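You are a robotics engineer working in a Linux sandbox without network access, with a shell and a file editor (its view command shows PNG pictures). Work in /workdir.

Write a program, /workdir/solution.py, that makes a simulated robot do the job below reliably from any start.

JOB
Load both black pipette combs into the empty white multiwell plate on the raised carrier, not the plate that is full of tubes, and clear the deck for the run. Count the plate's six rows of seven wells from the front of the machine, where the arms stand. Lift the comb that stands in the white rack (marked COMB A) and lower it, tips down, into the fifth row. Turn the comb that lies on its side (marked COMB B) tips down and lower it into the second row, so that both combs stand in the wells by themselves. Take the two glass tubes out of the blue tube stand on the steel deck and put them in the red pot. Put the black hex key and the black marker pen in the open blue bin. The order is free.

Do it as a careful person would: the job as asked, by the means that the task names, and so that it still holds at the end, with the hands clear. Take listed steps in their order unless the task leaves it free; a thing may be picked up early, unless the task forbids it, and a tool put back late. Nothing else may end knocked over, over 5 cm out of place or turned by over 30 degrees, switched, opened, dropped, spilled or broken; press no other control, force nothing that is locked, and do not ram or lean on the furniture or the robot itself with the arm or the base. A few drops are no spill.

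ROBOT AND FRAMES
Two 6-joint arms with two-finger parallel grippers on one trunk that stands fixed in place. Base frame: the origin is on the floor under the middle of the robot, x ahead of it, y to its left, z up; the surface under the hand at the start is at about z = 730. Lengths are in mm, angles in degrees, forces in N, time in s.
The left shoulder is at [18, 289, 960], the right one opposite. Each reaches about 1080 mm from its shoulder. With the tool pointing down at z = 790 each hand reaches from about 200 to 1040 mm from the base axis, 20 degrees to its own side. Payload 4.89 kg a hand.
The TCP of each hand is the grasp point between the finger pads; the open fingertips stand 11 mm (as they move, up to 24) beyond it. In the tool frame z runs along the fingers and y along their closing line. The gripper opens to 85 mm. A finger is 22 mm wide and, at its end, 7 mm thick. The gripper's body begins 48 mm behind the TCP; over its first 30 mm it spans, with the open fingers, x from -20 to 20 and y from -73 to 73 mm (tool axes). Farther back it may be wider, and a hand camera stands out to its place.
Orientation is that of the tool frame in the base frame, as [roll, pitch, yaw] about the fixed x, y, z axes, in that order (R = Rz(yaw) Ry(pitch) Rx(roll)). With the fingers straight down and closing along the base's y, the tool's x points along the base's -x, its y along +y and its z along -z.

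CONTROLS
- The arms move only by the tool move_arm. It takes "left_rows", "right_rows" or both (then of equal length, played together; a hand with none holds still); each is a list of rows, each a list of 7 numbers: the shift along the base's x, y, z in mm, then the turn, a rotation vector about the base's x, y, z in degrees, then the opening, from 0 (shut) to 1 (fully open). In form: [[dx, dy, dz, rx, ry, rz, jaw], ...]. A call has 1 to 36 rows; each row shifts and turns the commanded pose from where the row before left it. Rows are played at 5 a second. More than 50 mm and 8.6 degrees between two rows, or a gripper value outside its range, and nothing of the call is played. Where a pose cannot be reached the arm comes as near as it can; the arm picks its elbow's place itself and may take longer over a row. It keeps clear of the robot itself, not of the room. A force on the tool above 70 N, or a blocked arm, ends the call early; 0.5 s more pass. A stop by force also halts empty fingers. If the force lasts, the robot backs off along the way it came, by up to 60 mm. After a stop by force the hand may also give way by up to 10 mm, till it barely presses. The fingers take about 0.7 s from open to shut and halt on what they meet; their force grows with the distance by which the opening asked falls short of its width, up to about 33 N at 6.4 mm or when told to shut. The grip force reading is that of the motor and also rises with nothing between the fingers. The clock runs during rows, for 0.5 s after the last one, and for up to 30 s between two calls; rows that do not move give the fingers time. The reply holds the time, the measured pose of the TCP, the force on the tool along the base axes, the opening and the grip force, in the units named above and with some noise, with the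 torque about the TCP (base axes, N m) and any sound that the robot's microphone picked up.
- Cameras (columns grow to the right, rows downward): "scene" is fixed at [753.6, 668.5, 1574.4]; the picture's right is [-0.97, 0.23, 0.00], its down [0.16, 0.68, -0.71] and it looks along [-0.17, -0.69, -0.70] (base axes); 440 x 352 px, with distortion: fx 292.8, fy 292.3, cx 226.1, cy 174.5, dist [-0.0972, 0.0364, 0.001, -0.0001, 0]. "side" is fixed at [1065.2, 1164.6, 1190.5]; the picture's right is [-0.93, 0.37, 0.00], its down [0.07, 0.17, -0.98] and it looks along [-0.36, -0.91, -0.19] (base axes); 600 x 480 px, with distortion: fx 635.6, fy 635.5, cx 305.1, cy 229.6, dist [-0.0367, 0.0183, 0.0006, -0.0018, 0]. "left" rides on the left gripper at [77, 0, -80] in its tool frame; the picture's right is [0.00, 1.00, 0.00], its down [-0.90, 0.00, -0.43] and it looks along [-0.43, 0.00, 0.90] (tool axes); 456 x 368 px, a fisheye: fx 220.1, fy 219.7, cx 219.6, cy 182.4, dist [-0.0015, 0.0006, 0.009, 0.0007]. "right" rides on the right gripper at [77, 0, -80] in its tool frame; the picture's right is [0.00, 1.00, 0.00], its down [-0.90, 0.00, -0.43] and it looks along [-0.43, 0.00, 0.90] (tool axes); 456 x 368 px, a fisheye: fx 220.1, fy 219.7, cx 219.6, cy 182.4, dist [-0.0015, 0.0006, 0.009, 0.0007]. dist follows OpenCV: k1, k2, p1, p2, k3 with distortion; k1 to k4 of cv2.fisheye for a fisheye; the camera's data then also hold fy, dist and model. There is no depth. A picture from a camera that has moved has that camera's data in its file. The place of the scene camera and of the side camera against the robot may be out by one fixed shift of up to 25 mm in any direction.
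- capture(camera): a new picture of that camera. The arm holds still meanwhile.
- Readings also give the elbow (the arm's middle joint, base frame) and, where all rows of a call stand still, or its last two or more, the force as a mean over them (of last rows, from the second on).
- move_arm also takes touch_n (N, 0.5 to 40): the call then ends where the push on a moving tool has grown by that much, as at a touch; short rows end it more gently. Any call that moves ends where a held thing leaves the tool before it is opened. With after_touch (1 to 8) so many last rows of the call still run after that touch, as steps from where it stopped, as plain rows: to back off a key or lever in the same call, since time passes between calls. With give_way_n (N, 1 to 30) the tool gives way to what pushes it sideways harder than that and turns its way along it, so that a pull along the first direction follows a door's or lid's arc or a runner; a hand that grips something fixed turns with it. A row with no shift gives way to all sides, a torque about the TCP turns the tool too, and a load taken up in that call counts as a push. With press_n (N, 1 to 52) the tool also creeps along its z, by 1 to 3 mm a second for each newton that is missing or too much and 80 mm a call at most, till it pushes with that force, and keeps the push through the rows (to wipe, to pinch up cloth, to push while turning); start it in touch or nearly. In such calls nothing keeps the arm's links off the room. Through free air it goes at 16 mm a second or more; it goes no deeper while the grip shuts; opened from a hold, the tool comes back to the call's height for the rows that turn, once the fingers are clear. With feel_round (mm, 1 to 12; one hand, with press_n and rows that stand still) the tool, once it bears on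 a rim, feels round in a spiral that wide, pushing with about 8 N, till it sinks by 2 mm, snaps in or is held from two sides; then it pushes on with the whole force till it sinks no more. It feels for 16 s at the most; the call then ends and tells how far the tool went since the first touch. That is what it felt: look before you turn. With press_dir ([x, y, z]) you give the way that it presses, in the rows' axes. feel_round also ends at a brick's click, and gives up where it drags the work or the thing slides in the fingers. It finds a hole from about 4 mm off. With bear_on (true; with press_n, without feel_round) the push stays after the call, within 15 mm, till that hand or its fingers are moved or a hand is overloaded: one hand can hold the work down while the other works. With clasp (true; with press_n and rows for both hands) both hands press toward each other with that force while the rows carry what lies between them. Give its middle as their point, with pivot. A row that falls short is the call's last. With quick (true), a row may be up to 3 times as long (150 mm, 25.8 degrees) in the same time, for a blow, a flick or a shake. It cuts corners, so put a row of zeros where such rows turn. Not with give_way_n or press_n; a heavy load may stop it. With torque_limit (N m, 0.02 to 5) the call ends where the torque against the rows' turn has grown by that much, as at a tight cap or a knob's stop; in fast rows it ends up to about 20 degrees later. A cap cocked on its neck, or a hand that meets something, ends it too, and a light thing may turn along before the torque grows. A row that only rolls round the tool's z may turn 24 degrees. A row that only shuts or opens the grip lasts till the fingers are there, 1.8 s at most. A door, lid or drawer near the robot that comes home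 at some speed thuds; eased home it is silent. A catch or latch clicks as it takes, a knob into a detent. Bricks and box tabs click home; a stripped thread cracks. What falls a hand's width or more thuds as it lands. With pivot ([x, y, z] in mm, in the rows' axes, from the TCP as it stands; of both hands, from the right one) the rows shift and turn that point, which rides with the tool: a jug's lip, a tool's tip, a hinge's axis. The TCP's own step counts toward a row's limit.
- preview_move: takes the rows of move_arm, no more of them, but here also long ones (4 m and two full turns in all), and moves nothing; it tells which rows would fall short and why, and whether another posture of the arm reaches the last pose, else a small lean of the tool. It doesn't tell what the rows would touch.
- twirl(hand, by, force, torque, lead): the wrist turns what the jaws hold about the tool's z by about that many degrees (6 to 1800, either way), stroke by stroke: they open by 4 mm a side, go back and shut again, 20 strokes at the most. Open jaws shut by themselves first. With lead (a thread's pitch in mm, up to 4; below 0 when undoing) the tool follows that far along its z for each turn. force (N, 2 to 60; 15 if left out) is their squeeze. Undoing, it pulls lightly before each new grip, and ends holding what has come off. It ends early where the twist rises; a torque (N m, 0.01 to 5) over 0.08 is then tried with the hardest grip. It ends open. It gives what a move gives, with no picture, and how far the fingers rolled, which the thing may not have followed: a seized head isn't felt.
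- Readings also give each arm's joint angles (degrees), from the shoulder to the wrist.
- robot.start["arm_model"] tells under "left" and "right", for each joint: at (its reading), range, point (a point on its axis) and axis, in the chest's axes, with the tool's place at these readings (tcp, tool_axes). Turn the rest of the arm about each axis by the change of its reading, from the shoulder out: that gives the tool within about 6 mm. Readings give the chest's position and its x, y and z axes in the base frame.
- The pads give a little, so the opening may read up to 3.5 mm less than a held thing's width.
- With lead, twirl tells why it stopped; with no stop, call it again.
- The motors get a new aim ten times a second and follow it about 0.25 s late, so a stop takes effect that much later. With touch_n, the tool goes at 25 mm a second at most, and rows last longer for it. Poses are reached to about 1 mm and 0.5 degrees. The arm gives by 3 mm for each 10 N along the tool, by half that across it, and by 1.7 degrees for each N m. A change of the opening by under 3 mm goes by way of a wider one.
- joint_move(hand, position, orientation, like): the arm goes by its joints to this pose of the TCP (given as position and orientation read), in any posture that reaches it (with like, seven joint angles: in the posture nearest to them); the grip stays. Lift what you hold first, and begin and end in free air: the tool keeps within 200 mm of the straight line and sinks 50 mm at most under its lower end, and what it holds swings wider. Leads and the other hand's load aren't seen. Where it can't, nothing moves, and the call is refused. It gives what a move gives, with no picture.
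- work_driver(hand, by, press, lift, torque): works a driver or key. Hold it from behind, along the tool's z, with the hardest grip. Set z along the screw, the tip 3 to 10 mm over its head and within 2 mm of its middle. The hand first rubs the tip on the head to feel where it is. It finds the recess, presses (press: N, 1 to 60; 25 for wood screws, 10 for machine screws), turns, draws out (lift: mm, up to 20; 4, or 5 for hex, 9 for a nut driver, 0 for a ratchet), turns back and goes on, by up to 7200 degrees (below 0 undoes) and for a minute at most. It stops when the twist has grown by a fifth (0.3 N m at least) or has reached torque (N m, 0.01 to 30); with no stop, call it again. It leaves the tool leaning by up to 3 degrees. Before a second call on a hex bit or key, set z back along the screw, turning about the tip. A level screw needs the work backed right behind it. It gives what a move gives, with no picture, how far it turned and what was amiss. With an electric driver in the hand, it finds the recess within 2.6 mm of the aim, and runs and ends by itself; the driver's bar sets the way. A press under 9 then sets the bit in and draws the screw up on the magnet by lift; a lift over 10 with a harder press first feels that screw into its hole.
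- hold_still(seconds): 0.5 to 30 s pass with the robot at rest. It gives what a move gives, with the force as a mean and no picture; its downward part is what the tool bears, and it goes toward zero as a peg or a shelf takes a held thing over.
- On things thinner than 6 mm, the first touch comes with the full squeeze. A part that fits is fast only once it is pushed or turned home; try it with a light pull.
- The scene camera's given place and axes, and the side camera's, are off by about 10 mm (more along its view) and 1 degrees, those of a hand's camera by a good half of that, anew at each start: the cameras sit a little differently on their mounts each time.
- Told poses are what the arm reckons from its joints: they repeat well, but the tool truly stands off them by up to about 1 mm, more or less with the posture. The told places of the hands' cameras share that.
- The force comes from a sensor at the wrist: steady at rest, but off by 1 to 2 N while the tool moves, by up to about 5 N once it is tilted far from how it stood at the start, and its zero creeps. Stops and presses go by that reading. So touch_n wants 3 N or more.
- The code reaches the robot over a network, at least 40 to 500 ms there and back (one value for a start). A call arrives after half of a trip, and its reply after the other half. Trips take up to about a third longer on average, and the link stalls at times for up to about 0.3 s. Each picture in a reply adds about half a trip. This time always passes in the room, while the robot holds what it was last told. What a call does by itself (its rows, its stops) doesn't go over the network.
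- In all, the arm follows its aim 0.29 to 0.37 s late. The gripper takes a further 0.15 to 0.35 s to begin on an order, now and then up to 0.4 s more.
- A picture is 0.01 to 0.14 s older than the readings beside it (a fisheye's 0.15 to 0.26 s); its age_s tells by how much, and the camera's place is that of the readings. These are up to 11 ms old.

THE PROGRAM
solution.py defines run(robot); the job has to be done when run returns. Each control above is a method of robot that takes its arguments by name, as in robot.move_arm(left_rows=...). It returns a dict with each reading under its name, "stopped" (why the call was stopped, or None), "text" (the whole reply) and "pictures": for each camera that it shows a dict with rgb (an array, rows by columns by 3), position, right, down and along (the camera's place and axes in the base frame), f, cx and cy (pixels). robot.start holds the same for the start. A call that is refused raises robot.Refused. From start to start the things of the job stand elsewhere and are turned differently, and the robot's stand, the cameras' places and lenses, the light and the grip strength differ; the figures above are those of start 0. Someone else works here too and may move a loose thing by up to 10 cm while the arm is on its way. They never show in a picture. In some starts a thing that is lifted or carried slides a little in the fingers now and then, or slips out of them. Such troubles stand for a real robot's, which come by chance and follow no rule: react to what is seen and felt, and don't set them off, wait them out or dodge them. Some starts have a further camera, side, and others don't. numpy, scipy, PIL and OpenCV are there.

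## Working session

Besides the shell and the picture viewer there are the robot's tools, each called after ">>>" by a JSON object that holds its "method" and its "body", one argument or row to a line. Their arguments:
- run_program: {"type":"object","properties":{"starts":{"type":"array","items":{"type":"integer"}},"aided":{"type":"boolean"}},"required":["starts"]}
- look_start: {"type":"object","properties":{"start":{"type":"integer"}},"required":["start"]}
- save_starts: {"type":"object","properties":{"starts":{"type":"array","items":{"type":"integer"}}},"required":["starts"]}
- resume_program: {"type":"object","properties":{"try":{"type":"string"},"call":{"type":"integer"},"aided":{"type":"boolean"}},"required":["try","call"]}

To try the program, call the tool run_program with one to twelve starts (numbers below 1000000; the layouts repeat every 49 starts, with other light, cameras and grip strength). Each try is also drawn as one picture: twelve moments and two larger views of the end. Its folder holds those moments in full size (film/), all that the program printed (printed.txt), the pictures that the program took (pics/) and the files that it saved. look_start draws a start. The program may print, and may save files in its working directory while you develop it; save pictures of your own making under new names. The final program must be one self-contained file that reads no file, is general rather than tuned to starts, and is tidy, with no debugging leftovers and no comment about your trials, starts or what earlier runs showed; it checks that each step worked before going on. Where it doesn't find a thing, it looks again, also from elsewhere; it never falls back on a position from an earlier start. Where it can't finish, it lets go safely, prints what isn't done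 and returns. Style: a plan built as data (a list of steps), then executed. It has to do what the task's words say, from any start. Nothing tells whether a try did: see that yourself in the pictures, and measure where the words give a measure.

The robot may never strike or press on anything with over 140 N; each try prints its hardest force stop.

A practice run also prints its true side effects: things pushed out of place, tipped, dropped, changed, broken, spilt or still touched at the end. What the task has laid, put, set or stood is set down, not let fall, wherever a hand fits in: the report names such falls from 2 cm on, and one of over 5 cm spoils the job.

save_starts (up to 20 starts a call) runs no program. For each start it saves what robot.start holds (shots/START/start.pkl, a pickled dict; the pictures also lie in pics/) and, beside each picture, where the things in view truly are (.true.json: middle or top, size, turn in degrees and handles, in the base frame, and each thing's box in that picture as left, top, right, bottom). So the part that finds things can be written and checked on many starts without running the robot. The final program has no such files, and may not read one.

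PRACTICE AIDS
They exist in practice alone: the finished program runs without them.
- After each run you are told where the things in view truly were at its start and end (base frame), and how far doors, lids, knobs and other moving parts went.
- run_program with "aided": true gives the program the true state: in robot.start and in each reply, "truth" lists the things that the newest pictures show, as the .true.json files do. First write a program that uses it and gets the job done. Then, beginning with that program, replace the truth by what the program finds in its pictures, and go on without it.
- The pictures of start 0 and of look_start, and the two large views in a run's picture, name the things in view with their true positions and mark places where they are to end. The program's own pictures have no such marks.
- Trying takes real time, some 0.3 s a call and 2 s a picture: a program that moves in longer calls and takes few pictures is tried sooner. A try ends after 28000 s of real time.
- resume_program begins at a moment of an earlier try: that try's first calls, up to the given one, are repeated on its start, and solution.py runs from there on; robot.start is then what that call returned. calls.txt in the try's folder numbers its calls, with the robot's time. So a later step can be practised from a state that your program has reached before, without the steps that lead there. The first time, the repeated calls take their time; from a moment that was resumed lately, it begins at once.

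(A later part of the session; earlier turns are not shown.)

```bash
cd /workdir && ls && wc -l src/* && cat mk.sh && cat src/p0_head* src/p1_arm*
```

```text
__pycache__
dev
mk.sh
pics
runs
shots
solution.py
src
start0
tmp
  140 src/p0_head.py
  302 src/p1_arm.py
  218 src/p2_view.py
  191 src/p3_shape.py
  177 src/p4_things.py
  244 src/p5_cell.py
  581 src/p6_job.py
 1853 total
#!/bin/bash
cd /workdir; cat src/p[0-9]_*.py "$@" > solution.py; python3 -m py_compile solution.py && wc -l solution.py
"""Load two pipette combs into the empty multiwell plate and clear the deck.

Lengths are in mm, angles in degrees, poses are 4x4 matrices in the base frame.
Everything is found with the two hand cameras, which first calibrate themselves
on the wells of the plate and on the holes of the comb rack.
"""
import itertools

import cv2
import numpy as np
from scipy.optimize import least_squares
from scipy.spatial.transform import Rotation

DECK = 730.0
X, Y, Z = np.eye(3)


class Failed(Exception):
    """A step did not work out; it may be tried again."""


class Lost(Failed):
    """A thing has been searched for everywhere in vain."""


# ---------------------------------------------------------------- geometry

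def shift(*xyz):
    pose = np.eye(4)
    pose[:3, 3] = np.hstack(xyz)
    return pose


def turn(axis, degrees=1.0):
    pose = np.eye(4)
    pose[:3, :3] = cv2.Rodrigues(np.radians(degrees) * np.asarray(axis, float))[0]
    return pose


def placed(x, y, z, yaw):
    return shift(x, y, z) @ turn(Z, yaw)


def inverse(pose):
    return np.linalg.inv(pose)


def apply(pose, points):
    return np.asarray(points, float) @ pose[:3, :3].T + pose[:3, 3]


def apply_each(poses, points):
    return np.asarray(points, float) @ poses[:, :3, :3].transpose(0, 2, 1) + poses[:, None, :3, 3]


def unit(vectors):
    return vectors / np.maximum(np.linalg.norm(vectors, axis=-1, keepdims=True), 1e-9)


def bearing(vector):
    return float(np.degrees(np.arctan2(vector[1], vector[0])))


def angle_between(a, b):
    return float(np.degrees(np.arccos(np.clip(unit(a) @ unit(b), -1, 1))))


def tilt(pose):
    return angle_between(pose[:3, 2], Z)


def lifted(pose, height):
    return shift(0, 0, height) @ pose


def backed(pose, distance):
    return pose @ shift(0, 0, -distance)


def turned(pose, point, axis, degrees):
    """A pose after a turn about an axis through a point."""
    return shift(point) @ turn(axis, degrees) @ shift(-np.asarray(point)) @ pose


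def change(a, b):
    """The shift and the rotation vector, in base axes, that lead from pose a to pose b."""
    rotation = Rotation.from_matrix(b[:3, :3] @ a[:3, :3].T)
    return np.r_[b[:3, 3] - a[:3, 3], rotation.as_rotvec(degrees=True)]


def apart(a, b):
    """Distance and angle between two poses."""
    step = change(a, b)
    return np.linalg.norm(step[:3]), np.linalg.norm(step[3:])


def blend(a, b, part):
    step = change(a, b) * part
    pose = turn(step[3:]) @ a
    pose[:3, 3] = a[:3, 3] + step[:3]
    return pose


def pointing(heading=0.0, lean=0.0, spin=0.0):
    """Tool orientation: fingers down, leaning toward a heading, spun about themselves."""
    return turn(Z, heading) @ turn(Y, -lean) @ turn(Z, spin) @ turn(Y, 180)


def box_points(low, high, spacing):
    """Points on the faces of a box."""
    axes = [np.linspace(a, b, int(np.ceil(abs(b - a) / spacing)) + 1) for a, b in zip(low, high)]
    points = np.stack(np.meshgrid(*axes), -1).reshape(-1, 3)
    return points[(np.isclose(points, low) | np.isclose(points, high)).any(1)]


class Obstacle:
    """A box with rounded upright corners; with a wall thickness it is an open vessel."""

    def __init__(self, pose, low, high, corner=0.0, wall=None):
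        low, high = np.array(low, float), np.array(high, float)
        self.into = inverse(pose @ shift((low + high) / 2))
        self.half, self.corner, self.wall = (high - low) / 2, corner, wall

    def distance(self, points):
        out = np.abs(apply(self.into, points)) - self.half
        flat = self._join(out[:, 0] + self.corner, out[:, 1] + self.corner) - self.corner
        if self.wall:
            flat = np.abs(flat + self.wall / 2) - self.wall / 2
        return self._join(flat, out[:, 2])

    @staticmethod
    def _join(a, b):
        return np.hypot(np.maximum(a, 0), np.maximum(b, 0)) + np.minimum(np.maximum(a, b), 0)

    def hides(self, eye, points):
        """Which points lie behind or inside the box."""
        start, half = apply(self.into, eye), self.half - 0.2 * self.corner * (X + Y)
        run = apply(self.into, points) - start + 1e-9
        near, far = (-half - start) / run, (half - start) / run
        return np.minimum(near, far).max(1).clip(0) < np.maximum(near, far).min(1).clip(max=1)

# ---------------------------------------------------------------- the arms

OPEN = 85.0
LENS = np.array([77.0, 0.0, -80.0])
HAND_BALLS = np.array([[0, 0, -88, 38], [0, 0, -125, 46], [-46, 0, -99, 32],
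                       [60, 0, -112, 15], [88, 0, -98, 27]], float)


def fingertip(gap):
    """How far the fingertips stand beyond the TCP at an opening."""
    return 24.0 - 13.0 * (gap / OPEN) ** 2.3


def hand_boxes(gap):
    """Pads, finger links and knuckles as (low, high) boxes in the tool frame."""
    tip, half = fingertip(gap), gap / 2
    boxes = [((-20, -61 - 0.28 * half, -95), (20, 61 + 0.28 * half, -58)),
             ((-20, -50 - 0.54 * half, -58), (20, 50 + 0.54 * half, tip - 59))]
    for side in (-1, 1):
        boxes.append(((-11, side * half, tip - 38), (11, side * (half + 8), tip)))
        boxes.append(((-18, side * (half - 2), tip - 59), (18, side * (half + 32), tip - 38)))
    return boxes


def viewpoint(target, distance, orientation, down=14.0, aside=0.0):
    """The tool pose that shows a point at these angles from the tool's axis, clear of the fingers."""
    sight = unit(np.array([-np.tan(np.radians(down)), np.tan(np.radians(aside)), 1]))
    return shift(target) @ orientation @ shift(-LENS - distance * sight)


class Chain:
    """Kinematics of one arm."""

    def __init__(self, start, side):
        model = start["arm_model"][side]
        self.used = [i for i, axis in enumerate(model["axis"]) if np.any(axis)]
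        chest = shift(start["chest position"])
        self.points = apply(chest, np.array(model["point"])[self.used])
        self.axes = unit(np.array(model["axis"])[self.used])
        self.rest = np.array(model["at"])[self.used]
        self.low, self.high = np.array(model["range"])[self.used].T + np.array([[6.0], [-6.0]])
        self.low[4], self.high[4] = 25.0, 155.0          # clear of the wrist's singular postures
        self.tool = chest @ shift(model["tcp"])
        self.tool[:3, :3] = Rotation.from_matrix(np.array(model["tool_axes"]).T).as_matrix()
        self.base = self.points[0]

    def forward(self, joints):
        """Tool pose, and a point and the axis of each joint."""
        pose, points, axes = np.eye(4), [], []
        for point, axis, angle in zip(self.points, self.axes, joints - self.rest):
            points.append(pose[:3, :3] @ point + pose[:3, 3])
            axes.append(pose[:3, :3] @ axis)
            step = turn(axis, angle)
            step[:3, 3] = point - step[:3, :3] @ point
            pose = pose @ step
        return pose @ self.tool, np.array(points), np.array(axes)

    def solve(self, goal, near=None):
        """Joint angles for a pose with the elbow up, or None; with near, those next to it."""
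        joints = np.array(self.rest if near is None else near, float)
        for _ in range(40):
            pose, points, axes = self.forward(joints)
            error = change(pose, goal) * np.r_[1, 1, 1, 3.5, 3.5, 3.5]
            if np.linalg.norm(error) < 0.2:
                if near is None:
                    joints[5] = (joints[5] + 180) % 360 - 180
                return joints if self.low[5] < joints[5] < self.high[5] else None
            jacobian = np.r_[np.radians(np.cross(axes, pose[:3, 3] - points).T), 3.5 * axes.T]
            step = np.linalg.solve(jacobian.T @ jacobian + 0.005 * np.eye(6), jacobian.T @ error)
            joints += step * min(1.0, 25 / np.abs(step[:5]).max())
            joints[:5] = np.clip(joints[:5], self.low[:5], self.high[:5])
        return None

    def links(self, joints):
        """The tool pose, and balls (x, y, z, radius) that amply cover the arm up to the gripper."""
        pose, (_, shoulder, elbow, wrist1, wrist2, flange), _ = self.forward(joints)
        across, along = unit(wrist2 - wrist1), pose[:3, 2]
        wrist3 = flange - 100 * along
        rods = [(shoulder, elbow + 130 * across, 62, 6), (elbow, wrist1, 50, 9),
                (wrist1 - 25 * across, wrist2, 50, 5),
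                (wrist2 + 0.25 * (wrist2 - wrist3), wrist3, 50, 4),
                (wrist3 - 25 * along, flange - 20 * along, 48, 4)]
        return pose, np.vstack([np.c_[np.linspace(a, b, n), np.full(n, r + 8)] for a, b, r, n in rods])


class Held:
    """A thing in the fingers: its pose in the tool frame, and its poses as it left its place."""

    def __init__(self, name, pose, width, way):
        self.name, self.pose, self.width, self.way = name, pose, width, way
        self.free_at = 0.0                  # the tool's height at which it is free of where it is being put

    @property
    def points(self):
        return apply(self.pose, THINGS[self.name].points)


class Arm:
    """One arm with its gripper and camera. Free moves are checked against the known obstacles."""

    def __init__(self, cell, side):
        self.cell, self.side = cell, side
        self.chain = Chain(cell.reading, side)
        self.mount = np.zeros(6)            # where the camera sits, against its given place
        self.opening = OPEN                 # the opening last asked for
        self.held = None
        self._hands = {}

    def read(self, name):
        return np.array(self.cell.reading[f"{self.side}_{name}"], float)

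    @property
    def pose(self):
        pose = shift(self.read("position"))
        pose[:3, :3] = Rotation.from_euler("xyz", self.read("orientation"), degrees=True).as_matrix()
        return pose

    @property
    def joints(self):
        return self.read("joint angles")[self.chain.used]

    @property
    def gap(self):
        return float(self.read("finger_gap"))

    def heading(self, point):
        return bearing(np.asarray(point) - self.chain.base)

    # -- planning

    def hand(self, gap):
        gap = round(gap)
        if gap not in self._hands:
            points = np.vstack([box_points(low, high, 11) for low, high in hand_boxes(gap)])
            self._hands[gap] = np.r_[np.c_[points, np.zeros(len(points))], HAND_BALLS]
        return self._hands[gap]

    def clearance(self, joints, gap=None, load=None, ignore=()):
        """Least distance of arm, hand and load from the obstacles and from the other arm."""
        pose, links = self.chain.links(joints)
        hand = self.hand(self.gap if gap is None else gap)
        load = self.held.points if load is None and self.held else load
        if load is not None:
            hand = np.r_[hand, np.c_[load, np.zeros(len(load))]]
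        balls = np.r_[links, np.c_[apply(pose, hand[:, :3]), hand[:, 3]]]
        nearest = [(obstacle.distance(balls[:, :3]) - balls[:, 3]).min()
                   for name, group in self.cell.obstacles.items() if name not in ignore
                   for obstacle in group]
        other = self.cell.other(self)
        there, theirs = other.chain.links(other.joints)
        theirs = np.r_[theirs, [np.r_[apply(there, [10, 0, -60]), 100]]]
        ours = np.r_[links, [np.r_[apply(pose, [10, 0, -60]), 100]]]
        between = np.linalg.norm(ours[:, None, :3] - theirs[:, :3], axis=2) - ours[:, 3:] - theirs[:, 3]
        return min(nearest + [between.min() - 20])

    def trace(self, poses, near=None):
        """Joint angles along straight lines through the poses, or None if one is out of reach."""
        path = [self.chain.solve(poses[0], near)]
        for a, b in zip(poses, poses[1:]):
            distance, angle = apart(a, b)
            count = int(max(distance / 25, angle / 8)) + 1
            for k in range(1, count + 1):
                if path[-1] is None:
                    return None
                path.append(self.chain.solve(blend(a, b, k / count), path[-1]))
        return None if path[-1] is None else path

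    def room(self, poses, **options):
        """The least clearance along straight lines through the poses; -inf if out of reach."""
        path = self.trace(poses)
        return -np.inf if path is None else min(self.clearance(q, **options) for q in path)

    def _route(self, goal):
        """Postures to pass through, each leg straight in the joints and clear of all obstacles."""
        start = self.joints
        ends = [self.clearance(start), self.clearance(goal)]

        def free(a, b, margin):
            count = int(np.abs((b - a) * [1, 1, 0.7, 0.4, 0.4, 0.2]).max() / 1.5) + 2
            for part in np.linspace(0, 1, count):
                joints = a + (b - a) * part
                need = min([margin] + [end - 2 + 1.5 * np.abs(joints - q).max()
                                       for end, q in zip(ends, (start, goal))])
                if self.clearance(joints) < need:
                    return False
            return True

        def raised(joints, height, pull):
            pose = self.chain.forward(joints)[0]
            inward = unit((self.chain.base - pose[:3, 3]) * [1, 1, 0])
            for more in (0, 50, 100, 170, 250):
                above = self.chain.solve(shift((pull + more) * inward + height * Z) @ pose, joints)
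                if above is not None:
                    return above
            return joints

        detours = ((70, 0), (30, 70), (150, 0), (120, 120), (250, 30), (250, 160), (350, 60))
        outs, ins = ([joints] + [raised(joints, *detour) for detour in detours] for joints in (start, goal))
        for margin in (20, 8, 2):
            firsts = [k for k, stop in enumerate(outs) if free(start, stop, margin)]
            lasts = [k for k, stop in enumerate(ins) if free(stop, goal, margin)]
            for first, last in sorted(itertools.product(firsts, lasts), key=sum):
                if free(outs[first], ins[last], margin):
                    return [outs[first]] * (first > 0) + [ins[last]] * (last > 0) + [goal]
        raise Failed(f"no free way for the {self.side} arm")

    # -- moving

    def _play(self, poses, settle=0, **options):
        """Play poses as rows. True if a touch that was asked for ended the move."""
        steps = [change(a, b) for a, b in zip([self.pose] + poses, poses)] + [np.zeros(6)] * settle
        rows = [[float(value) for value in step] + [self.opening / OPEN] for step in steps]
        for first in range(0, len(rows), 36):
            self.cell.reading = self.cell.robot.move_arm(
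                **{f"{self.side}_rows": rows[first:first + 36]}, **options)
            stopped = self.cell.reading["stopped"]
            if self.held and ("left the tool" in (stopped or "") or not self.grips(self.held.width)):
                held, self.held = self.held, None
                self.cell.lose(held.name, self.pose @ held.pose)
                raise Failed(f"the {held.name} slipped out of the fingers")
            if stopped and "as much as was asked" in stopped:
                return True
            if stopped:
                raise Failed(stopped)
        return False

    @staticmethod
    def _eased(curve, speed):
        """Poses along curve(0..1), at most speed mm a row, with a soft start and end."""
        marks = [curve(part) for part in np.linspace(0, 1, 9)]
        distance, angle = np.max([apart(a, b) for a, b in zip(marks, marks[1:])], axis=0) * 8
        count = int(max(distance / speed, angle / min(7.5, speed / 4))) + 3
        pace = np.minimum(np.minimum(np.arange(count), np.arange(count)[::-1]) + 0.5, 2.0)
        return [curve(part) for part in np.cumsum(pace) / pace.sum()]

    def follow(self, curve, speed, settle=0, **options):
        touched = self._play(self._eased(curve, speed), settle, **options)
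        if not touched and apart(self.pose, curve(1.0))[0] > 8:
            raise Failed(f"the {self.side} arm fell short")
        return touched

    def line(self, goal, speed=25.0, settle=0):
        start = self.pose
        self.follow(lambda part: blend(start, goal, part), speed, settle)

    def trim(self, goal):
        """Take out what is left between the tool and a pose close by."""
        for _ in range(2):
            distance, angle = apart(self.pose, goal)
            if distance < 1.1 and angle < 0.4:
                break
            self._play([blend(self.pose, goal, 0.5), goal], settle=2)

    def feel(self, goal, force=4.0, speed=4.0):
        """Go straight toward a pose until something is touched; True if it was."""
        start = self.pose
        distance, angle = apart(start, goal)
        count = int(max(distance / speed, angle / 2)) + 1
        return self._play([blend(start, goal, k / count) for k in range(1, count + 1)], touch_n=force)

    def travel(self, goal, settle=2):
        joints = self.chain.solve(goal)
        if joints is None:
            raise Failed(f"out of reach of the {self.side} arm")
        speed = 28.0 if self.held else 42.0
        route = self._route(joints)
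        for count, stop in enumerate(route, 1):
            start, last = self.joints, count == len(route)
            end = goal if last else self.chain.forward(stop)[0]
            self.follow(lambda part: end if part > 0.9999 else
                        self.chain.forward(start + (stop - start) * part)[0],
                        speed, settle * last)

    def stay(self):
        self._play([], settle=3)

    def grip(self, opening):
        self.opening = float(np.clip(opening, 0, OPEN))
        self.stay()

    def grips(self, width):
        """Whether the fingers are halted by a thing of about this width."""
        return max(width - 4.5, self.opening + 1.2) < self.gap < width + 4.0

    def press(self, depth):
        """Bear down on what is being touched, through the give of the arm."""
        self._play([lifted(self.pose, -depth / 2), lifted(self.pose, -depth)], settle=2)

    def look(self):
        picture = self.cell.robot.capture(camera=self.side)["pictures"][self.side]
        return View(picture, self.mount, self.pose, self.gap)

    def look_from(self, poses):
        """A picture from the first of these poses that can be reached, or None."""
        for pose in poses:
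            joints = self.chain.solve(pose)
            if joints is not None and self.clearance(joints) > 25:
                self.travel(pose)
                return self.look()
        return None
```

```bash
cd /workdir && cat src/p6_job*
```

```text
# ---------------------------------------------------------------- taking and putting

def roomiest(options, room, enough, what):
    """The first option with enough room, or else the one with the most."""
    best = (0.0, None)
    for option in options:
        best = max(best, (room(option), option), key=lambda pair: pair[0])
        if best[0] >= enough:
            break
    if best[1] is None:
        raise Failed(f"no room for the hand {what}")
    return best[1]


def resting(point, orientation, width):
    """The tool pose whose fingertips, shut on this width, come down to a point and no lower."""
    sag = 11 * abs(orientation[2, 0]) + (width / 2 + 7) * abs(orientation[2, 1])
    return backed(shift(point + sag * Z) @ orientation, fingertip(width))


def approach(cell, arm, name, plan, opening, look_again, away=backed):
    """Stand over a thing with a grasp for it that a last picture from there has borne out."""
    cell.use(arm)
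    for _ in range(4):
        before = cell.poses[name]
        grasp = plan(before)
        arm.opening = opening
        arm.travel(away(grasp, 100))
        if not look_again(arm.look()):
            cell.lose(name, before)
            raise Failed(f"the {name} is no longer there")
        distance, angle = apart(before, cell.poses[name])
        if distance < 8 and angle < 6:
            return cell.poses[name] @ inverse(before) @ grasp
    raise Failed(f"the {name} keeps moving")


def close_in(arm, grasp):
    """Go down to a grasp, ready to stop if something is in the way."""
    arm.line(shift(0.5 * (arm.pose - grasp)[:3, 3]) @ grasp, 20)
    if arm.feel(grasp, 7.0, 5.0):
        raise Failed("the fingers met something on the way")
    arm.trim(grasp)


def take(cell, arm, name, width, opening):
    """Shut the fingers on a thing toward an opening, and make sure that it is between them."""
    arm.grip(opening)
    if not arm.grips(width):
        raise Failed(f"the fingers missed the {name}")
    arm.held = Held(name, inverse(arm.pose) @ cell.poses[name], width, [cell.poses[name]])
    cell.note(name, None)


def carry(arm, curve, speed):
    """Take the held thing off its place along a curve of the tool, and remember the way back."""
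    arm.held.way += [curve(part) @ arm.held.pose for part in np.linspace(0, 1, 9)[1:]]
    arm.follow(curve, speed)


def over(cell, arm, vessel, plan, height):
    """Carry the held thing over its place in a vessel that a last picture from there has borne out."""
    for _ in range(4):
        if cell.poses[vessel] is None:
            cell.locate(vessel, arm)
        before, goal = cell.poses[vessel], plan()
        if goal is None:
            raise Failed(f"no room for the hand in the {vessel}")
        arm.travel(lifted(goal, height))
        if not cell.confirm(vessel, arm.look()):
            cell.locate(vessel, arm)
            continue
        distance, angle = apart(before, cell.poses[vessel])
        if distance < 8 and angle < 6:
            goal = cell.poses[vessel] @ inverse(before) @ goal
            arm.trim(lifted(goal, height))
            return goal
    raise Failed(f"the {vessel} keeps moving")


def lower(arm, goal, margin):
    """Lower the held thing until it rests on the floor of a vessel."""
    arm.held.free_at = arm.pose[2, 3]
    if not arm.feel(lifted(goal, margin), 8.0, 5.0):
        arm.feel(lifted(goal, -6), 3.5, 1.6)
    if arm.pose[2, 3] - goal[2, 3] > 25:
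        raise Failed(f"the {arm.held.name} caught on something above the floor")


def let_go(cell, arm, spare, away):
    """Open the fingers by so much and draw the hand away; the thing is noted where it was let go."""
    held, arm.held = arm.held, None
    cell.note(held.name, arm.pose @ held.pose)
    arm.grip(held.width + spare)
    arm.line(away(arm.pose), 20)


def put_back(cell, arm):
    """Take the held thing back the way it came, and set it down."""
    *way, top = [pose @ inverse(arm.held.pose) for pose in arm.held.way]
    if arm.held.free_at > arm.pose[2, 3]:
        arm.line(lifted(arm.pose, arm.held.free_at - arm.pose[2, 3]), 14)
    try:
        arm.travel(top)
    except Failed:
        way = [lifted(arm.pose, DECK - arm.pose[2, 3])]
    for pose in way[::-1]:
        if arm.feel(pose, 10.0):
            break
    let_go(cell, arm, 14, lambda pose: backed(pose, 100))


def recover(cell):
    """After a failed step: set down what is held, and get both hands clear."""
    for arm in (cell.left, cell.right):
        try:
            if arm.held:
                put_back(cell, arm)
            elif arm.clearance(arm.joints) < 20 or arm.pose[2, 3] < DECK + 100:
                arm.grip(max(arm.opening, arm.gap + 8))
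                arm.line(backed(arm.pose, 90), 14)
        except (Failed, cell.robot.Refused) as trouble:
            print(f"{arm.side} arm: {trouble}")


# ---------------------------------------------------------------- pen and key into the bin

# Where each can be taken (point, direction of the bar there), the rolls of the hand that it allows,
# its thickness, and the opening to ask for: a hard squeeze would make the key shoot out
HOLDS = {"pen": ([((x, 0, 0), X) for x in (3, 25, -20, 45, -45)], (0, 14, -14), 17.0, 13.0),
         "key": ([((14, 0, 0), X), ((45, 21, 0), Y), ((-15, 0, 0), X), ((-36, 0, 0), X)], (0,), 5.5, 3.3)}


def place_in_bin(cell, arm, name, held, width):
    """(room, tool pose) that lays the thing on the bin's floor with the hand clear of the walls."""
    points, options = apply(held, THINGS[name].points), []
    lean = np.degrees(np.arctan(held[0, 2] / held[2, 2]))          # of the tool, when the thing is level
    for heading, slope, x in itertools.product((180, 0), (0, -8, 8), range(-70, 71, 14)):
        orientation = pointing(heading, lean + slope)
        spread = apply(orientation, points)
        goal = cell.poses["bin"] @ shift(x, 0, FLOOR - spread[:, 2].min()) @ orientation
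        joints = arm.chain.solve(goal)
        if joints is not None:
            room = arm.clearance(joints, width + 11, points, ("deck", "pen", "key"))
            beside = arm.clearance(joints, width + 11, points, ("deck", "bin", name))
            options.append((min(room, 4) + 0.1 * min(beside, 8) - 0.1 * abs(slope) - 0.001 * abs(x), room, goal))
    for _, room, goal in sorted(options, key=lambda option: -option[0])[:8]:
        if arm.room([lifted(goal, 150), goal], gap=width, load=points, ignore=("deck", "pen", "key")) > room - 1:
            return room, goal
    return -np.inf, None


def flat_grasp(cell, arm, name, pose):
    """A grasp across a thing that lies on the deck, from which it can also be laid in the bin."""
    holds, rolls, width, _ = HOLDS[name]
    options = []
    for (rank, (point, along)), flip, lean, roll in itertools.product(
            enumerate(holds), (0, 180), (0, 10, -10, 18, -18, 26, -26, 34, -34), rolls):
        orientation = pointing(bearing(pose[:3, :3] @ along) + flip, lean) @ turn(X, roll)
        tips = np.r_[apply(pose, point)[:2], DECK + 0.15 * width]
        options.append((abs(lean) + 12 * rank + 2 * abs(roll), resting(tips, orientation, width)))

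    def room(grasp):
        here = arm.room([backed(grasp, 100), grasp], gap=width + 14, ignore=("deck", name))
        return here if here <= 0 else min(here, 3 * place_in_bin(cell, arm, name, inverse(grasp) @ pose, width)[0])

    return roomiest([grasp for _, grasp in sorted(options, key=lambda option: option[0])],
                    room, 11, f"at the {name}")


def within_bin(cell, points):
    return (np.abs(apply(inverse(cell.poses["bin"]), points)[..., :2]) < (112, 69)).all(-1)


def lies_in_bin(cell, name):
    """Look into the bin for a thing."""
    thing, arm = THINGS[name], cell.use(cell.right)
    for spin in (0, 70, -70):
        view = cell.look_at(arm, apply(cell.poses["bin"], (0, 0, FLOOR)), 280, spin)
        if view and cell.confirm("bin", view):
            fits = [thing.spot(cell.covered(name, [view]), rest, DECK + FLOOR,
                               lambda points: within_bin(cell, points)) for rest in thing.rests]
            if cell.accept(name, *best_fit(fits), 0.8):
                return True
    return False


def stow(cell, name):
    """Take the pen or the key from the deck and lay it in the bin."""
    *_, width, opening = HOLDS[name]
    if cell.poses["bin"] is None:
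        cell.locate("bin")
    if within_bin(cell, cell.whereabouts(name)) and lies_in_bin(cell, name):
        return
    try:
        cell.locate(name)
    except Lost:
        if lies_in_bin(cell, name):
            return
        raise
    arm = cell.arm_for(name)
    grasp = approach(cell, arm, name, lambda pose: flat_grasp(cell, arm, name, pose), width + 14,
                     lambda view: cell.confirm(name, view))
    if width > 10:
        close_in(arm, grasp)
    else:
        close_in(arm, lifted(grasp, 6))
        arm.feel(lifted(grasp, -5), 4.0, 1.0)
        arm.press(3.5)
    take(cell, arm, name, width, opening)
    start = arm.pose
    carry(arm, lambda part: backed(start, 100 * part), 20)
    lower(arm, over(cell, arm, "bin", lambda: place_in_bin(cell, arm, name, arm.held.pose, width)[1], 150), 10)
    let_go(cell, arm, 11, lambda pose: lifted(pose, 150))
    if not lies_in_bin(cell, name):
        raise Failed(f"the {name} is not to be seen in the bin")


# ---------------------------------------------------------------- tubes into the pot

STAND_HOLES = [(0, 36.0 * k, 11) for k in range(-2, 3)]          # where a tube's tip rests


def fit_tube(cell, views, guess):
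    """(score, pose) of a tube that stands in a hole near a guess."""
    pose = TUBE.shape.search(cell.covered("tube", views), guess, [0.7, 0.7, 1, 3, 3, 0], guess @ shift(0, 0, 25))
    return TUBE.shape.score(views, pose), pose


def tube_in_stand(cell, arm):
    """Look from two sides for a tube in the stand; True if there is one."""
    stand = cell.locate("stand", arm)
    views = [arm.look_from(viewpoint(apply(stand, (0, 0, 70)), distance, pointing(heading, lean))
                           for lean in (12, 24) for distance in (200, 250)) for heading in (-35, 35)]
    fits = [fit_tube(cell, list(filter(None, views)), stand @ shift(hole)) for hole in STAND_HOLES]
    return cell.accept("tube", *best_fit(fits))


def draw_tube(cell, arm):
    """Take a tube by its flange and draw it out of the stand."""
    def plan(pose):
        options = [resting(apply(pose, (0, 0, 78)), pointing(heading, lean), 23)
                   for lean in (0, 10, 20) for heading in (0, 30, -30, 60, -60, 90, -90)]
        return roomiest(options, lambda grasp: arm.room([backed(grasp, 100), grasp], gap=44, ignore=("tube",)),
                        15, "at the tube")

    close_in(arm, approach(cell, arm, "tube", plan, 44, lambda view: cell.accept(
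        "tube", *fit_tube(cell, [view], cell.poses["tube"]), 0.7)))
    take(cell, arm, "tube", 23, 18.5)
    start = arm.pose
    carry(arm, lambda part: lifted(start, 100 * part), 12)


def find_lying_tube(cell, arm):
    """The pose of a tube that has fallen on the deck."""
    def tubes_near(point, distance, spins, reach):
        views = list(filter(None, [cell.look_at(arm, point, distance, spin) for spin in spins]))
        for view in views:
            view.covers = cell.around("tube") + cell.obstacles.get("pen", []) + cell.obstacles.get("key", [])
        return lying_tubes(views, point, reach)

    for point in cell.lookouts("tube"):
        for rough, guess in tubes_near(point, 330, (0, 70), 200)[:2]:
            if rough > 0.32:
                likeness, pose = tubes_near(apply(guess, TUBE.middle), 230, (-50, 0, 50), 40)[0]
                if likeness > 0.45:
                    return pose
    raise Lost("a tube is nowhere to be seen")


def pick_up_tube(cell, arm):
    """Take a lying tube aslant, so that one end of it can go down into the pot."""
    found = find_lying_tube(cell, arm)

    def room(option):
        pose, grasp = option
        here = arm.room([backed(grasp, 100), grasp], gap=30, ignore=("deck", "tube"))
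        return here if here <= 0 else min(here, place_in_pot(cell, arm, inverse(grasp) @ pose, 15)[0])

    pose, grasp = roomiest([(pose, resting(np.r_[apply(pose, (0, 0, 72 + 0.3 * lean))[:2], DECK + 2.5],
                                           pointing(bearing(pose[:3, 2]), lean), 15))
                            for lean in (-50, -40, -30, -20, -10)
                            for pose in (found, found @ shift(0, 0, 92) @ turn(X, 180))], room, 8, "at the lying tube")
    cell.note("tube", pose)
    arm.opening = 30
    arm.travel(backed(grasp, 100))
    close_in(arm, grasp)
    take(cell, arm, "tube", 15, 10.0)
    carry(arm, lambda part: backed(grasp, 100 * part), 14)


def place_in_pot(cell, arm, held, width):
    """(room, tool pose) that stands a tube in the pot as low as the hand fits, leaning away from the one before."""
    side, best = (-1) ** cell.tubes_in_pot, (0.0, None)
    for height, flip, lean, heading in itertools.product((0, 12, 24), (0, 180), (7, 16, 25, 34, 42),
                                                         (0, 30, -30, 60, -60, 90, -90, 135, -135, 180)):
        goal = (cell.poses["pot"] @ turn(Z, heading) @ shift(max(17 - 1.15 * lean, -27) * side, 0, FLOOR + height)
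                @ turn(Y, lean * side) @ turn(Z, flip - bearing(-held[0, :3])) @ inverse(held))
        way, hand = [lifted(goal, 110), goal], dict(gap=width + 8, load=np.zeros((0, 3)))
        joints = arm.chain.solve(goal) if goal[2, 2] < -0.7 else None
        if joints is not None and 6 * arm.clearance(joints, ignore=("deck", "tube"), **hand) > best[0]:
            room = min(arm.room(way, ignore=("deck", "pot", "tube"), **hand),
                       6 * arm.room(way, ignore=("deck", "tube"), **hand))
            best = max(best, (room, goal), key=lambda option: option[0])
            if room > 12:
                break
    return best


def one_more_in_pot(cell, arm):
    """Look whether more of the pot's red inside is paled by glass than before."""
    for spin in (0, 70):
        view = cell.look_at(arm, apply(cell.poses["pot"], (0, 0, 80)), 190, spin)
        if view and cell.confirm("pot", view):
            mouth = box_points((-40, -40, 80), (40, 40, 80), 1.0)
            mouth = apply(cell.poses["pot"], mouth[np.hypot(mouth[:, 0], mouth[:, 1]) < 40])
            colours = pick(view.layers(1.0), view.project(mouth[view.shows(mouth)]))
            pale = np.mean(colours[:, RED] < 0.45 * colours[:, GREY])
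            if pale > cell.glass_in_pot + 0.035:
                cell.tubes_in_pot, cell.glass_in_pot = cell.tubes_in_pot + 1, pale
                return True
    return False


def discard_tube(cell):
    """Put one more tube into the pot: from the stand, or from the deck if it has fallen."""
    arm = cell.use(cell.right)
    if cell.poses["pot"] is None:
        cell.locate("pot", arm)
    if "tube" in cell.lost and one_more_in_pot(cell, arm):
        return
    (draw_tube if tube_in_stand(cell, arm) else pick_up_tube)(cell, arm)
    lower(arm, over(cell, arm, "pot", lambda: place_in_pot(cell, arm, arm.held.pose, arm.held.width)[1], 110), 15)
    let_go(cell, arm, 8, lambda pose: lifted(pose, 110))
    pose = cell.poses["tube"]
    cell.note("tube", None)
    if not one_more_in_pot(cell, arm):
        cell.lose("tube", pose)
        raise Failed("the tube is not to be seen in the pot")


# ---------------------------------------------------------------- combs into the plate

HOVER = WELL_TOP - WELL_BOTTOM + 22


def seats(cell, row):
    """Frames to stand a comb in, the best first: its row, or the rack to take it anew from there.

    A comb leans toward its back plate, so both combs should have it on the same side.
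    """
    in_rack = cell.rack @ shift(-RACK_ROWS, 0, -RACK_DEPTH)
    return [frame @ turn(Z, facing) for facing in (0, 180) for frame in (cell.row(row), in_rack)]


def seat_room(arm, name, held, frame):
    """The room that the arm has to stand a comb, held so, in a frame."""
    points, goal = apply(held, COMB.points), frame @ inverse(held)
    above = arm.room([lifted(goal, HOVER + 30), lifted(goal, HOVER)], gap=25, load=points, ignore=(name,))
    return above if above <= 0 else min(above, arm.room([lifted(goal, HOVER), goal, backed(goal, 70)],
                                                        gap=45, load=points[:0], ignore=(name,)))


def take_standing(cell, name, row):
    """Draw a comb straight up out of the holes it stands in; (arm, frame to stand it in)."""
    def room(option):
        grip, frame = option
        grasp = cell.poses[name] @ grip
        here = arm.room([backed(grasp, 100), grasp, lifted(grasp, 120)], gap=55, ignore=(name,))
        return here if here <= 0 else min(here, seat_room(arm, name, inverse(grip), frame))

    arm = cell.use(cell.right)
    grip, frame = roomiest([(shift(HANDLE_X, 0, 147) @ pointing(heading + facing, lean),
                             cell.row(row) @ turn(Z, facing)) for facing in (0, 180)
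                            for lean in (45, 55, 35, 65) for heading in (30, 20, 40, 10)], room, 15, f"at {name}")
    close_in(arm, approach(cell, arm, name, lambda pose: pose @ grip, 55, lambda view: cell.accept(
        name, *cell.standing(name, [view], cell.poses[name]), 0.85)))
    take(cell, arm, name, 25, 0)
    start, comb = arm.pose, arm.pose @ arm.held.pose
    pivot, axis = apply(comb, (0, 0, 18)), unit(np.cross(comb[:3, 2], Z))
    carry(arm, lambda part: lifted(turned(start, pivot, axis, tilt(comb) * min(1.0, 4 * part)), 120 * part), 12)
    return arm, frame


def lying_grasp(pose, lean, roll=0):
    """A grasp from above on the handle of a lying comb, leaning toward its end and rolled about it."""
    orientation = turn(pose[:3, 2], roll) @ pointing(bearing(pose[:3, 2]), lean + 90 - tilt(pose))
    tips = apply(pose, (HANDLE_X, 0, 136 + 0.27 * abs(lean))) + 10 * orientation[:3, 2]
    return resting(np.r_[tips[:2], max(tips[2] - 5, DECK + 2)], orientation, 25)


def tipping(pose, grasp):
    """The tool's curve that tips a lying comb up, borne by the deck at first, and then lifts it."""
    middle, axis = apply(pose, (HANDLE_X, 0, 83)), unit(np.cross(pose[:3, 2], Z))
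    spare = 2 if COMB.lowest(pose) < DECK + 3 and abs(tilt(pose) - 88) < 6 else 60

    def curve(part):
        comb = turned(pose, middle, axis, tilt(pose) * part)
        rise = COMB.lowest(pose) - COMB.lowest(comb) + spare * part
        return lifted(comb, rise + 120 * max(0.0, (part - 0.55) / 0.45) ** 1.5) @ inverse(pose) @ grasp

    return curve


def tipping_room(arm, name, pose, slant):
    grasp = lying_grasp(pose, *slant)
    if arm.chain.solve(lifted(grasp, 100)) is None:
        return -np.inf
    way = [lifted(grasp, 100)] + [tipping(pose, grasp)(part) for part in np.linspace(0, 1, 7)]
    return arm.room(way, gap=40, ignore=("deck", name))


def plan_slide(arm, name, pose, slant):
    """(lean of the grasp, new pose) to slide a lying comb to where the arm can tip it up, or None."""
    free, middle = dict(gap=45, ignore=("deck", name)), apply(pose, COMB.middle)
    moves = sorted(itertools.product(range(-250, 151, 25), range(-150, 151, 25), range(-180, 180, 15)),
                   key=lambda move: np.hypot(1.3 * move[0], move[1]) + abs(move[2]))

    def room(there):
        farther = shift(12 * unit(middle - arm.chain.base) * (X + Y)) @ there
        if tipping_room(arm, name, farther, slant) < 15:
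            return 0.0
        goal = lying_grasp(there, lean)
        return min(arm.room([grasp, goal], load=load, **free) + crowding, arm.room([goal, backed(goal, 110)], **free))

    try:
        lean = roomiest((0, 8, 16, 22, 28, -10, -22, -35, -50), lambda lean: arm.room(
            [backed(lying_grasp(pose, lean), 100), lying_grasp(pose, lean)], **free), 15, f"at {name}")
        grasp = lying_grasp(pose, lean)
        load = apply(inverse(grasp) @ pose, COMB.points)
        crowding = max(0.0, 10 - arm.room([grasp], load=load, **free))
        return lean, roomiest((shift(dx, dy, 0) @ turned(pose, middle, Z, swing) for dx, dy, swing in moves),
                              room, 8, f"to slide {name}")
    except Failed:
        return None


def slide(cell, arm, name, lean, there):
    close_in(arm, approach(cell, arm, name, lambda now: lying_grasp(now, lean), 45,
                           lambda view: cell.confirm(name, view)))
    take(cell, arm, name, 25, 0)
    start, goal = arm.pose, there @ inverse(arm.held.pose)
    carry(arm, lambda part: lifted(blend(start, goal, part), min(1.5, 12 * part, 12 - 12 * part)), 10)
    let_go(cell, arm, 20, lambda now: backed(now, 110))


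def take_lying(cell, name, row):
    """Turn a lying comb tips down by its handle; (arm, frame to stand it in).

    If it lies out of reach for that, it is only slid to a better place, and the result is None.
    """
    pose, near = cell.poses[name], cell.arm_for(name)
    for frame, arm in itertools.product(seats(cell, row), (near, cell.other(near))):
        rooms = {(lean, roll): seat_room(arm, name, inverse(lying_grasp(pose, lean, roll)) @ pose, frame)
                 for leans in ((-16, -20), (-35,), (-50,)) for roll in (0, 6, -6, 11, -11) for lean in leans}
        slants = sorted((slant for slant in rooms if rooms[slant] > 2), key=lambda slant: -min(rooms[slant], 12))
        for slant in slants:
            if tipping_room(arm, name, pose, slant) > 8:
                close_in(arm, approach(cell, arm, name, lambda now: lying_grasp(now, *slant), 40,
                                       lambda view: cell.confirm(name, view), lifted))
                take(cell, arm, name, 25, 0)
                carry(arm, tipping(arm.pose @ arm.held.pose, arm.pose), 12)
                return arm, frame
        move = plan_slide(arm, name, pose, slants[0]) if slants else None
        if move:
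            return slide(cell, arm, name, *move)
    raise Failed(f"no way to take {name} as it lies")


def measure_held_comb(arm):
    """See how the comb sits in the fingers now."""
    view, tool = arm.look(), arm.pose
    guess, about = tool @ arm.held.pose, tool.copy()
    about[:3, 0] = unit(np.cross(tool[:3, 1], guess[:3, 2]))
    about[:3, 2] = np.cross(about[:3, 0], tool[:3, 1])
    poses = [COMB.shape.search([view], guess, widen * np.array([3, 2, 4, 1.5, 5, 3]), about) for widen in (0.5, 1, 2)]
    score, pose = best_fit((COMB.shape.score([view], pose), pose) for pose in poses)
    if score < COMB.least:
        arm.stay()
        raise Failed(f"{arm.held.name} is not to be seen in the hand")
    arm.held.pose = inverse(tool) @ pose


def seat(arm, frame):
    """Lower the held comb into a row of holes until its tips rest on their bottoms."""
    measure_held_comb(arm)
    if seat_room(arm, arm.held.name, arm.held.pose, frame) <= 0:
        raise Failed("no room for the hand over the holes")
    arm.travel(lifted(frame, HOVER + 15) @ inverse(arm.held.pose))
    for dx, dy in ((0, 0), (0, 0), (2.5, 0), (-2.5, 0), (0, 2.5), (0, -2.5), (5, 0), (-5, 0)):
        aim = shift(dx, dy, 0) @ frame
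        for _ in range(3):
            measure_held_comb(arm)
            distance, angle = apart(arm.pose @ arm.held.pose, lifted(aim, HOVER))
            arm.line(lifted(aim, HOVER) @ inverse(arm.held.pose), 10, settle=2)
            if distance < 2 and angle < 1.5:
                break
        goal = aim @ inverse(arm.held.pose)
        arm.trim(lifted(goal, HOVER))
        arm.held.free_at = arm.pose[2, 3]
        arm.feel(lifted(goal, -8), 6.0, 2.5)
        if arm.pose[2, 3] - goal[2, 3] < 6:
            return
        arm.line(lifted(goal, HOVER), 8, settle=2)
    raise Failed("the tips do not go into the holes")


def stands_in_row(cell, name, row):
    """Look whether a comb stands in its row, down to the bottom of the wells."""
    frame = cell.row(row)
    if np.linalg.norm((cell.whereabouts(name) - frame[:3, 3])[:2]) > 60:
        return False
    arm = cell.use(cell.arm_for(name))
    for spin in (0, 40, -40):
        view = cell.look_at(arm, apply(frame, (0, 0, 100)), 230, spin)
        if view:
            score, pose = best_fit(cell.standing(name, [view], frame @ turn(Z, facing) @ turn(Y, 6))
                                   for facing in (0, 180))
            miss = np.abs(apply(inverse(frame), pose[:3, 3]))
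            if (miss < (8, 6, 6)).all() and tilt(pose) < 13 and cell.accept(name, score, pose, 0.85):
                return True
    return False


def load_comb(cell, name, row):
    """Bring a comb, wherever it stands or lies, to stand in its row."""
    for _ in range(6):
        if stands_in_row(cell, name, row):
            return
        if cell.poses.get(name) is None or tilt(cell.poses[name]) > 45:
            cell.locate(name)
        taken = (take_standing if tilt(cell.poses[name]) <= 45 else take_lying)(cell, name, row)
        if taken:
            seat(*taken)
            let_go(cell, taken[0], 20, lambda pose: backed(pose, 70))
    raise Failed(f"{name} is not seen standing in row {row}")


# ---------------------------------------------------------------- the plan

# (title, action, its arguments, whether the later steps depend on it)
PLAN = [("find the empty plate", Cell.find_plate, (), True),
        ("find the rack", Cell.find_rack, (), True),
        ("survey the deck", Cell.survey, (), True),
        ("first tube into the pot", discard_tube, (), False),
        ("second tube into the pot", discard_tube, (), False),
        ("hex key into the bin", stow, ("key",), False),
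        ("marker pen into the bin", stow, ("pen",), False),
        ("comb A into the fifth row", load_comb, ("comb A", 5), False),
        ("comb B into the second row", load_comb, ("comb B", 2), False),
        ("comb A still in its row", load_comb, ("comb A", 5), False),
        ("left hand clear", lambda cell: cell.park(cell.left), (), False),
        ("right hand clear", lambda cell: cell.park(cell.right), (), False)]


def attempt(cell, title, action, arguments):
    """Try a step up to five times, or until two searches have failed; True if it worked."""
    left = 5
    while left > 0:
        try:
            action(cell, *arguments)
            print(f"done: {title}")
            return True
        except (Failed, cell.robot.Refused) as trouble:
            print(f"{title}: {trouble}")
            left -= 3 if isinstance(trouble, Lost) else 1
            recover(cell)
    return False


def run(robot):
    cell, undone = Cell(robot), []
    for number, (title, action, arguments, vital) in enumerate(PLAN):
        if not attempt(cell, title, action, arguments):
            undone.append(title)
            if vital:
                undone += [step[0] for step in PLAN[number + 1:]]
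                break
    print("not done: " + "; ".join(undone) if undone else "the job is done")
```

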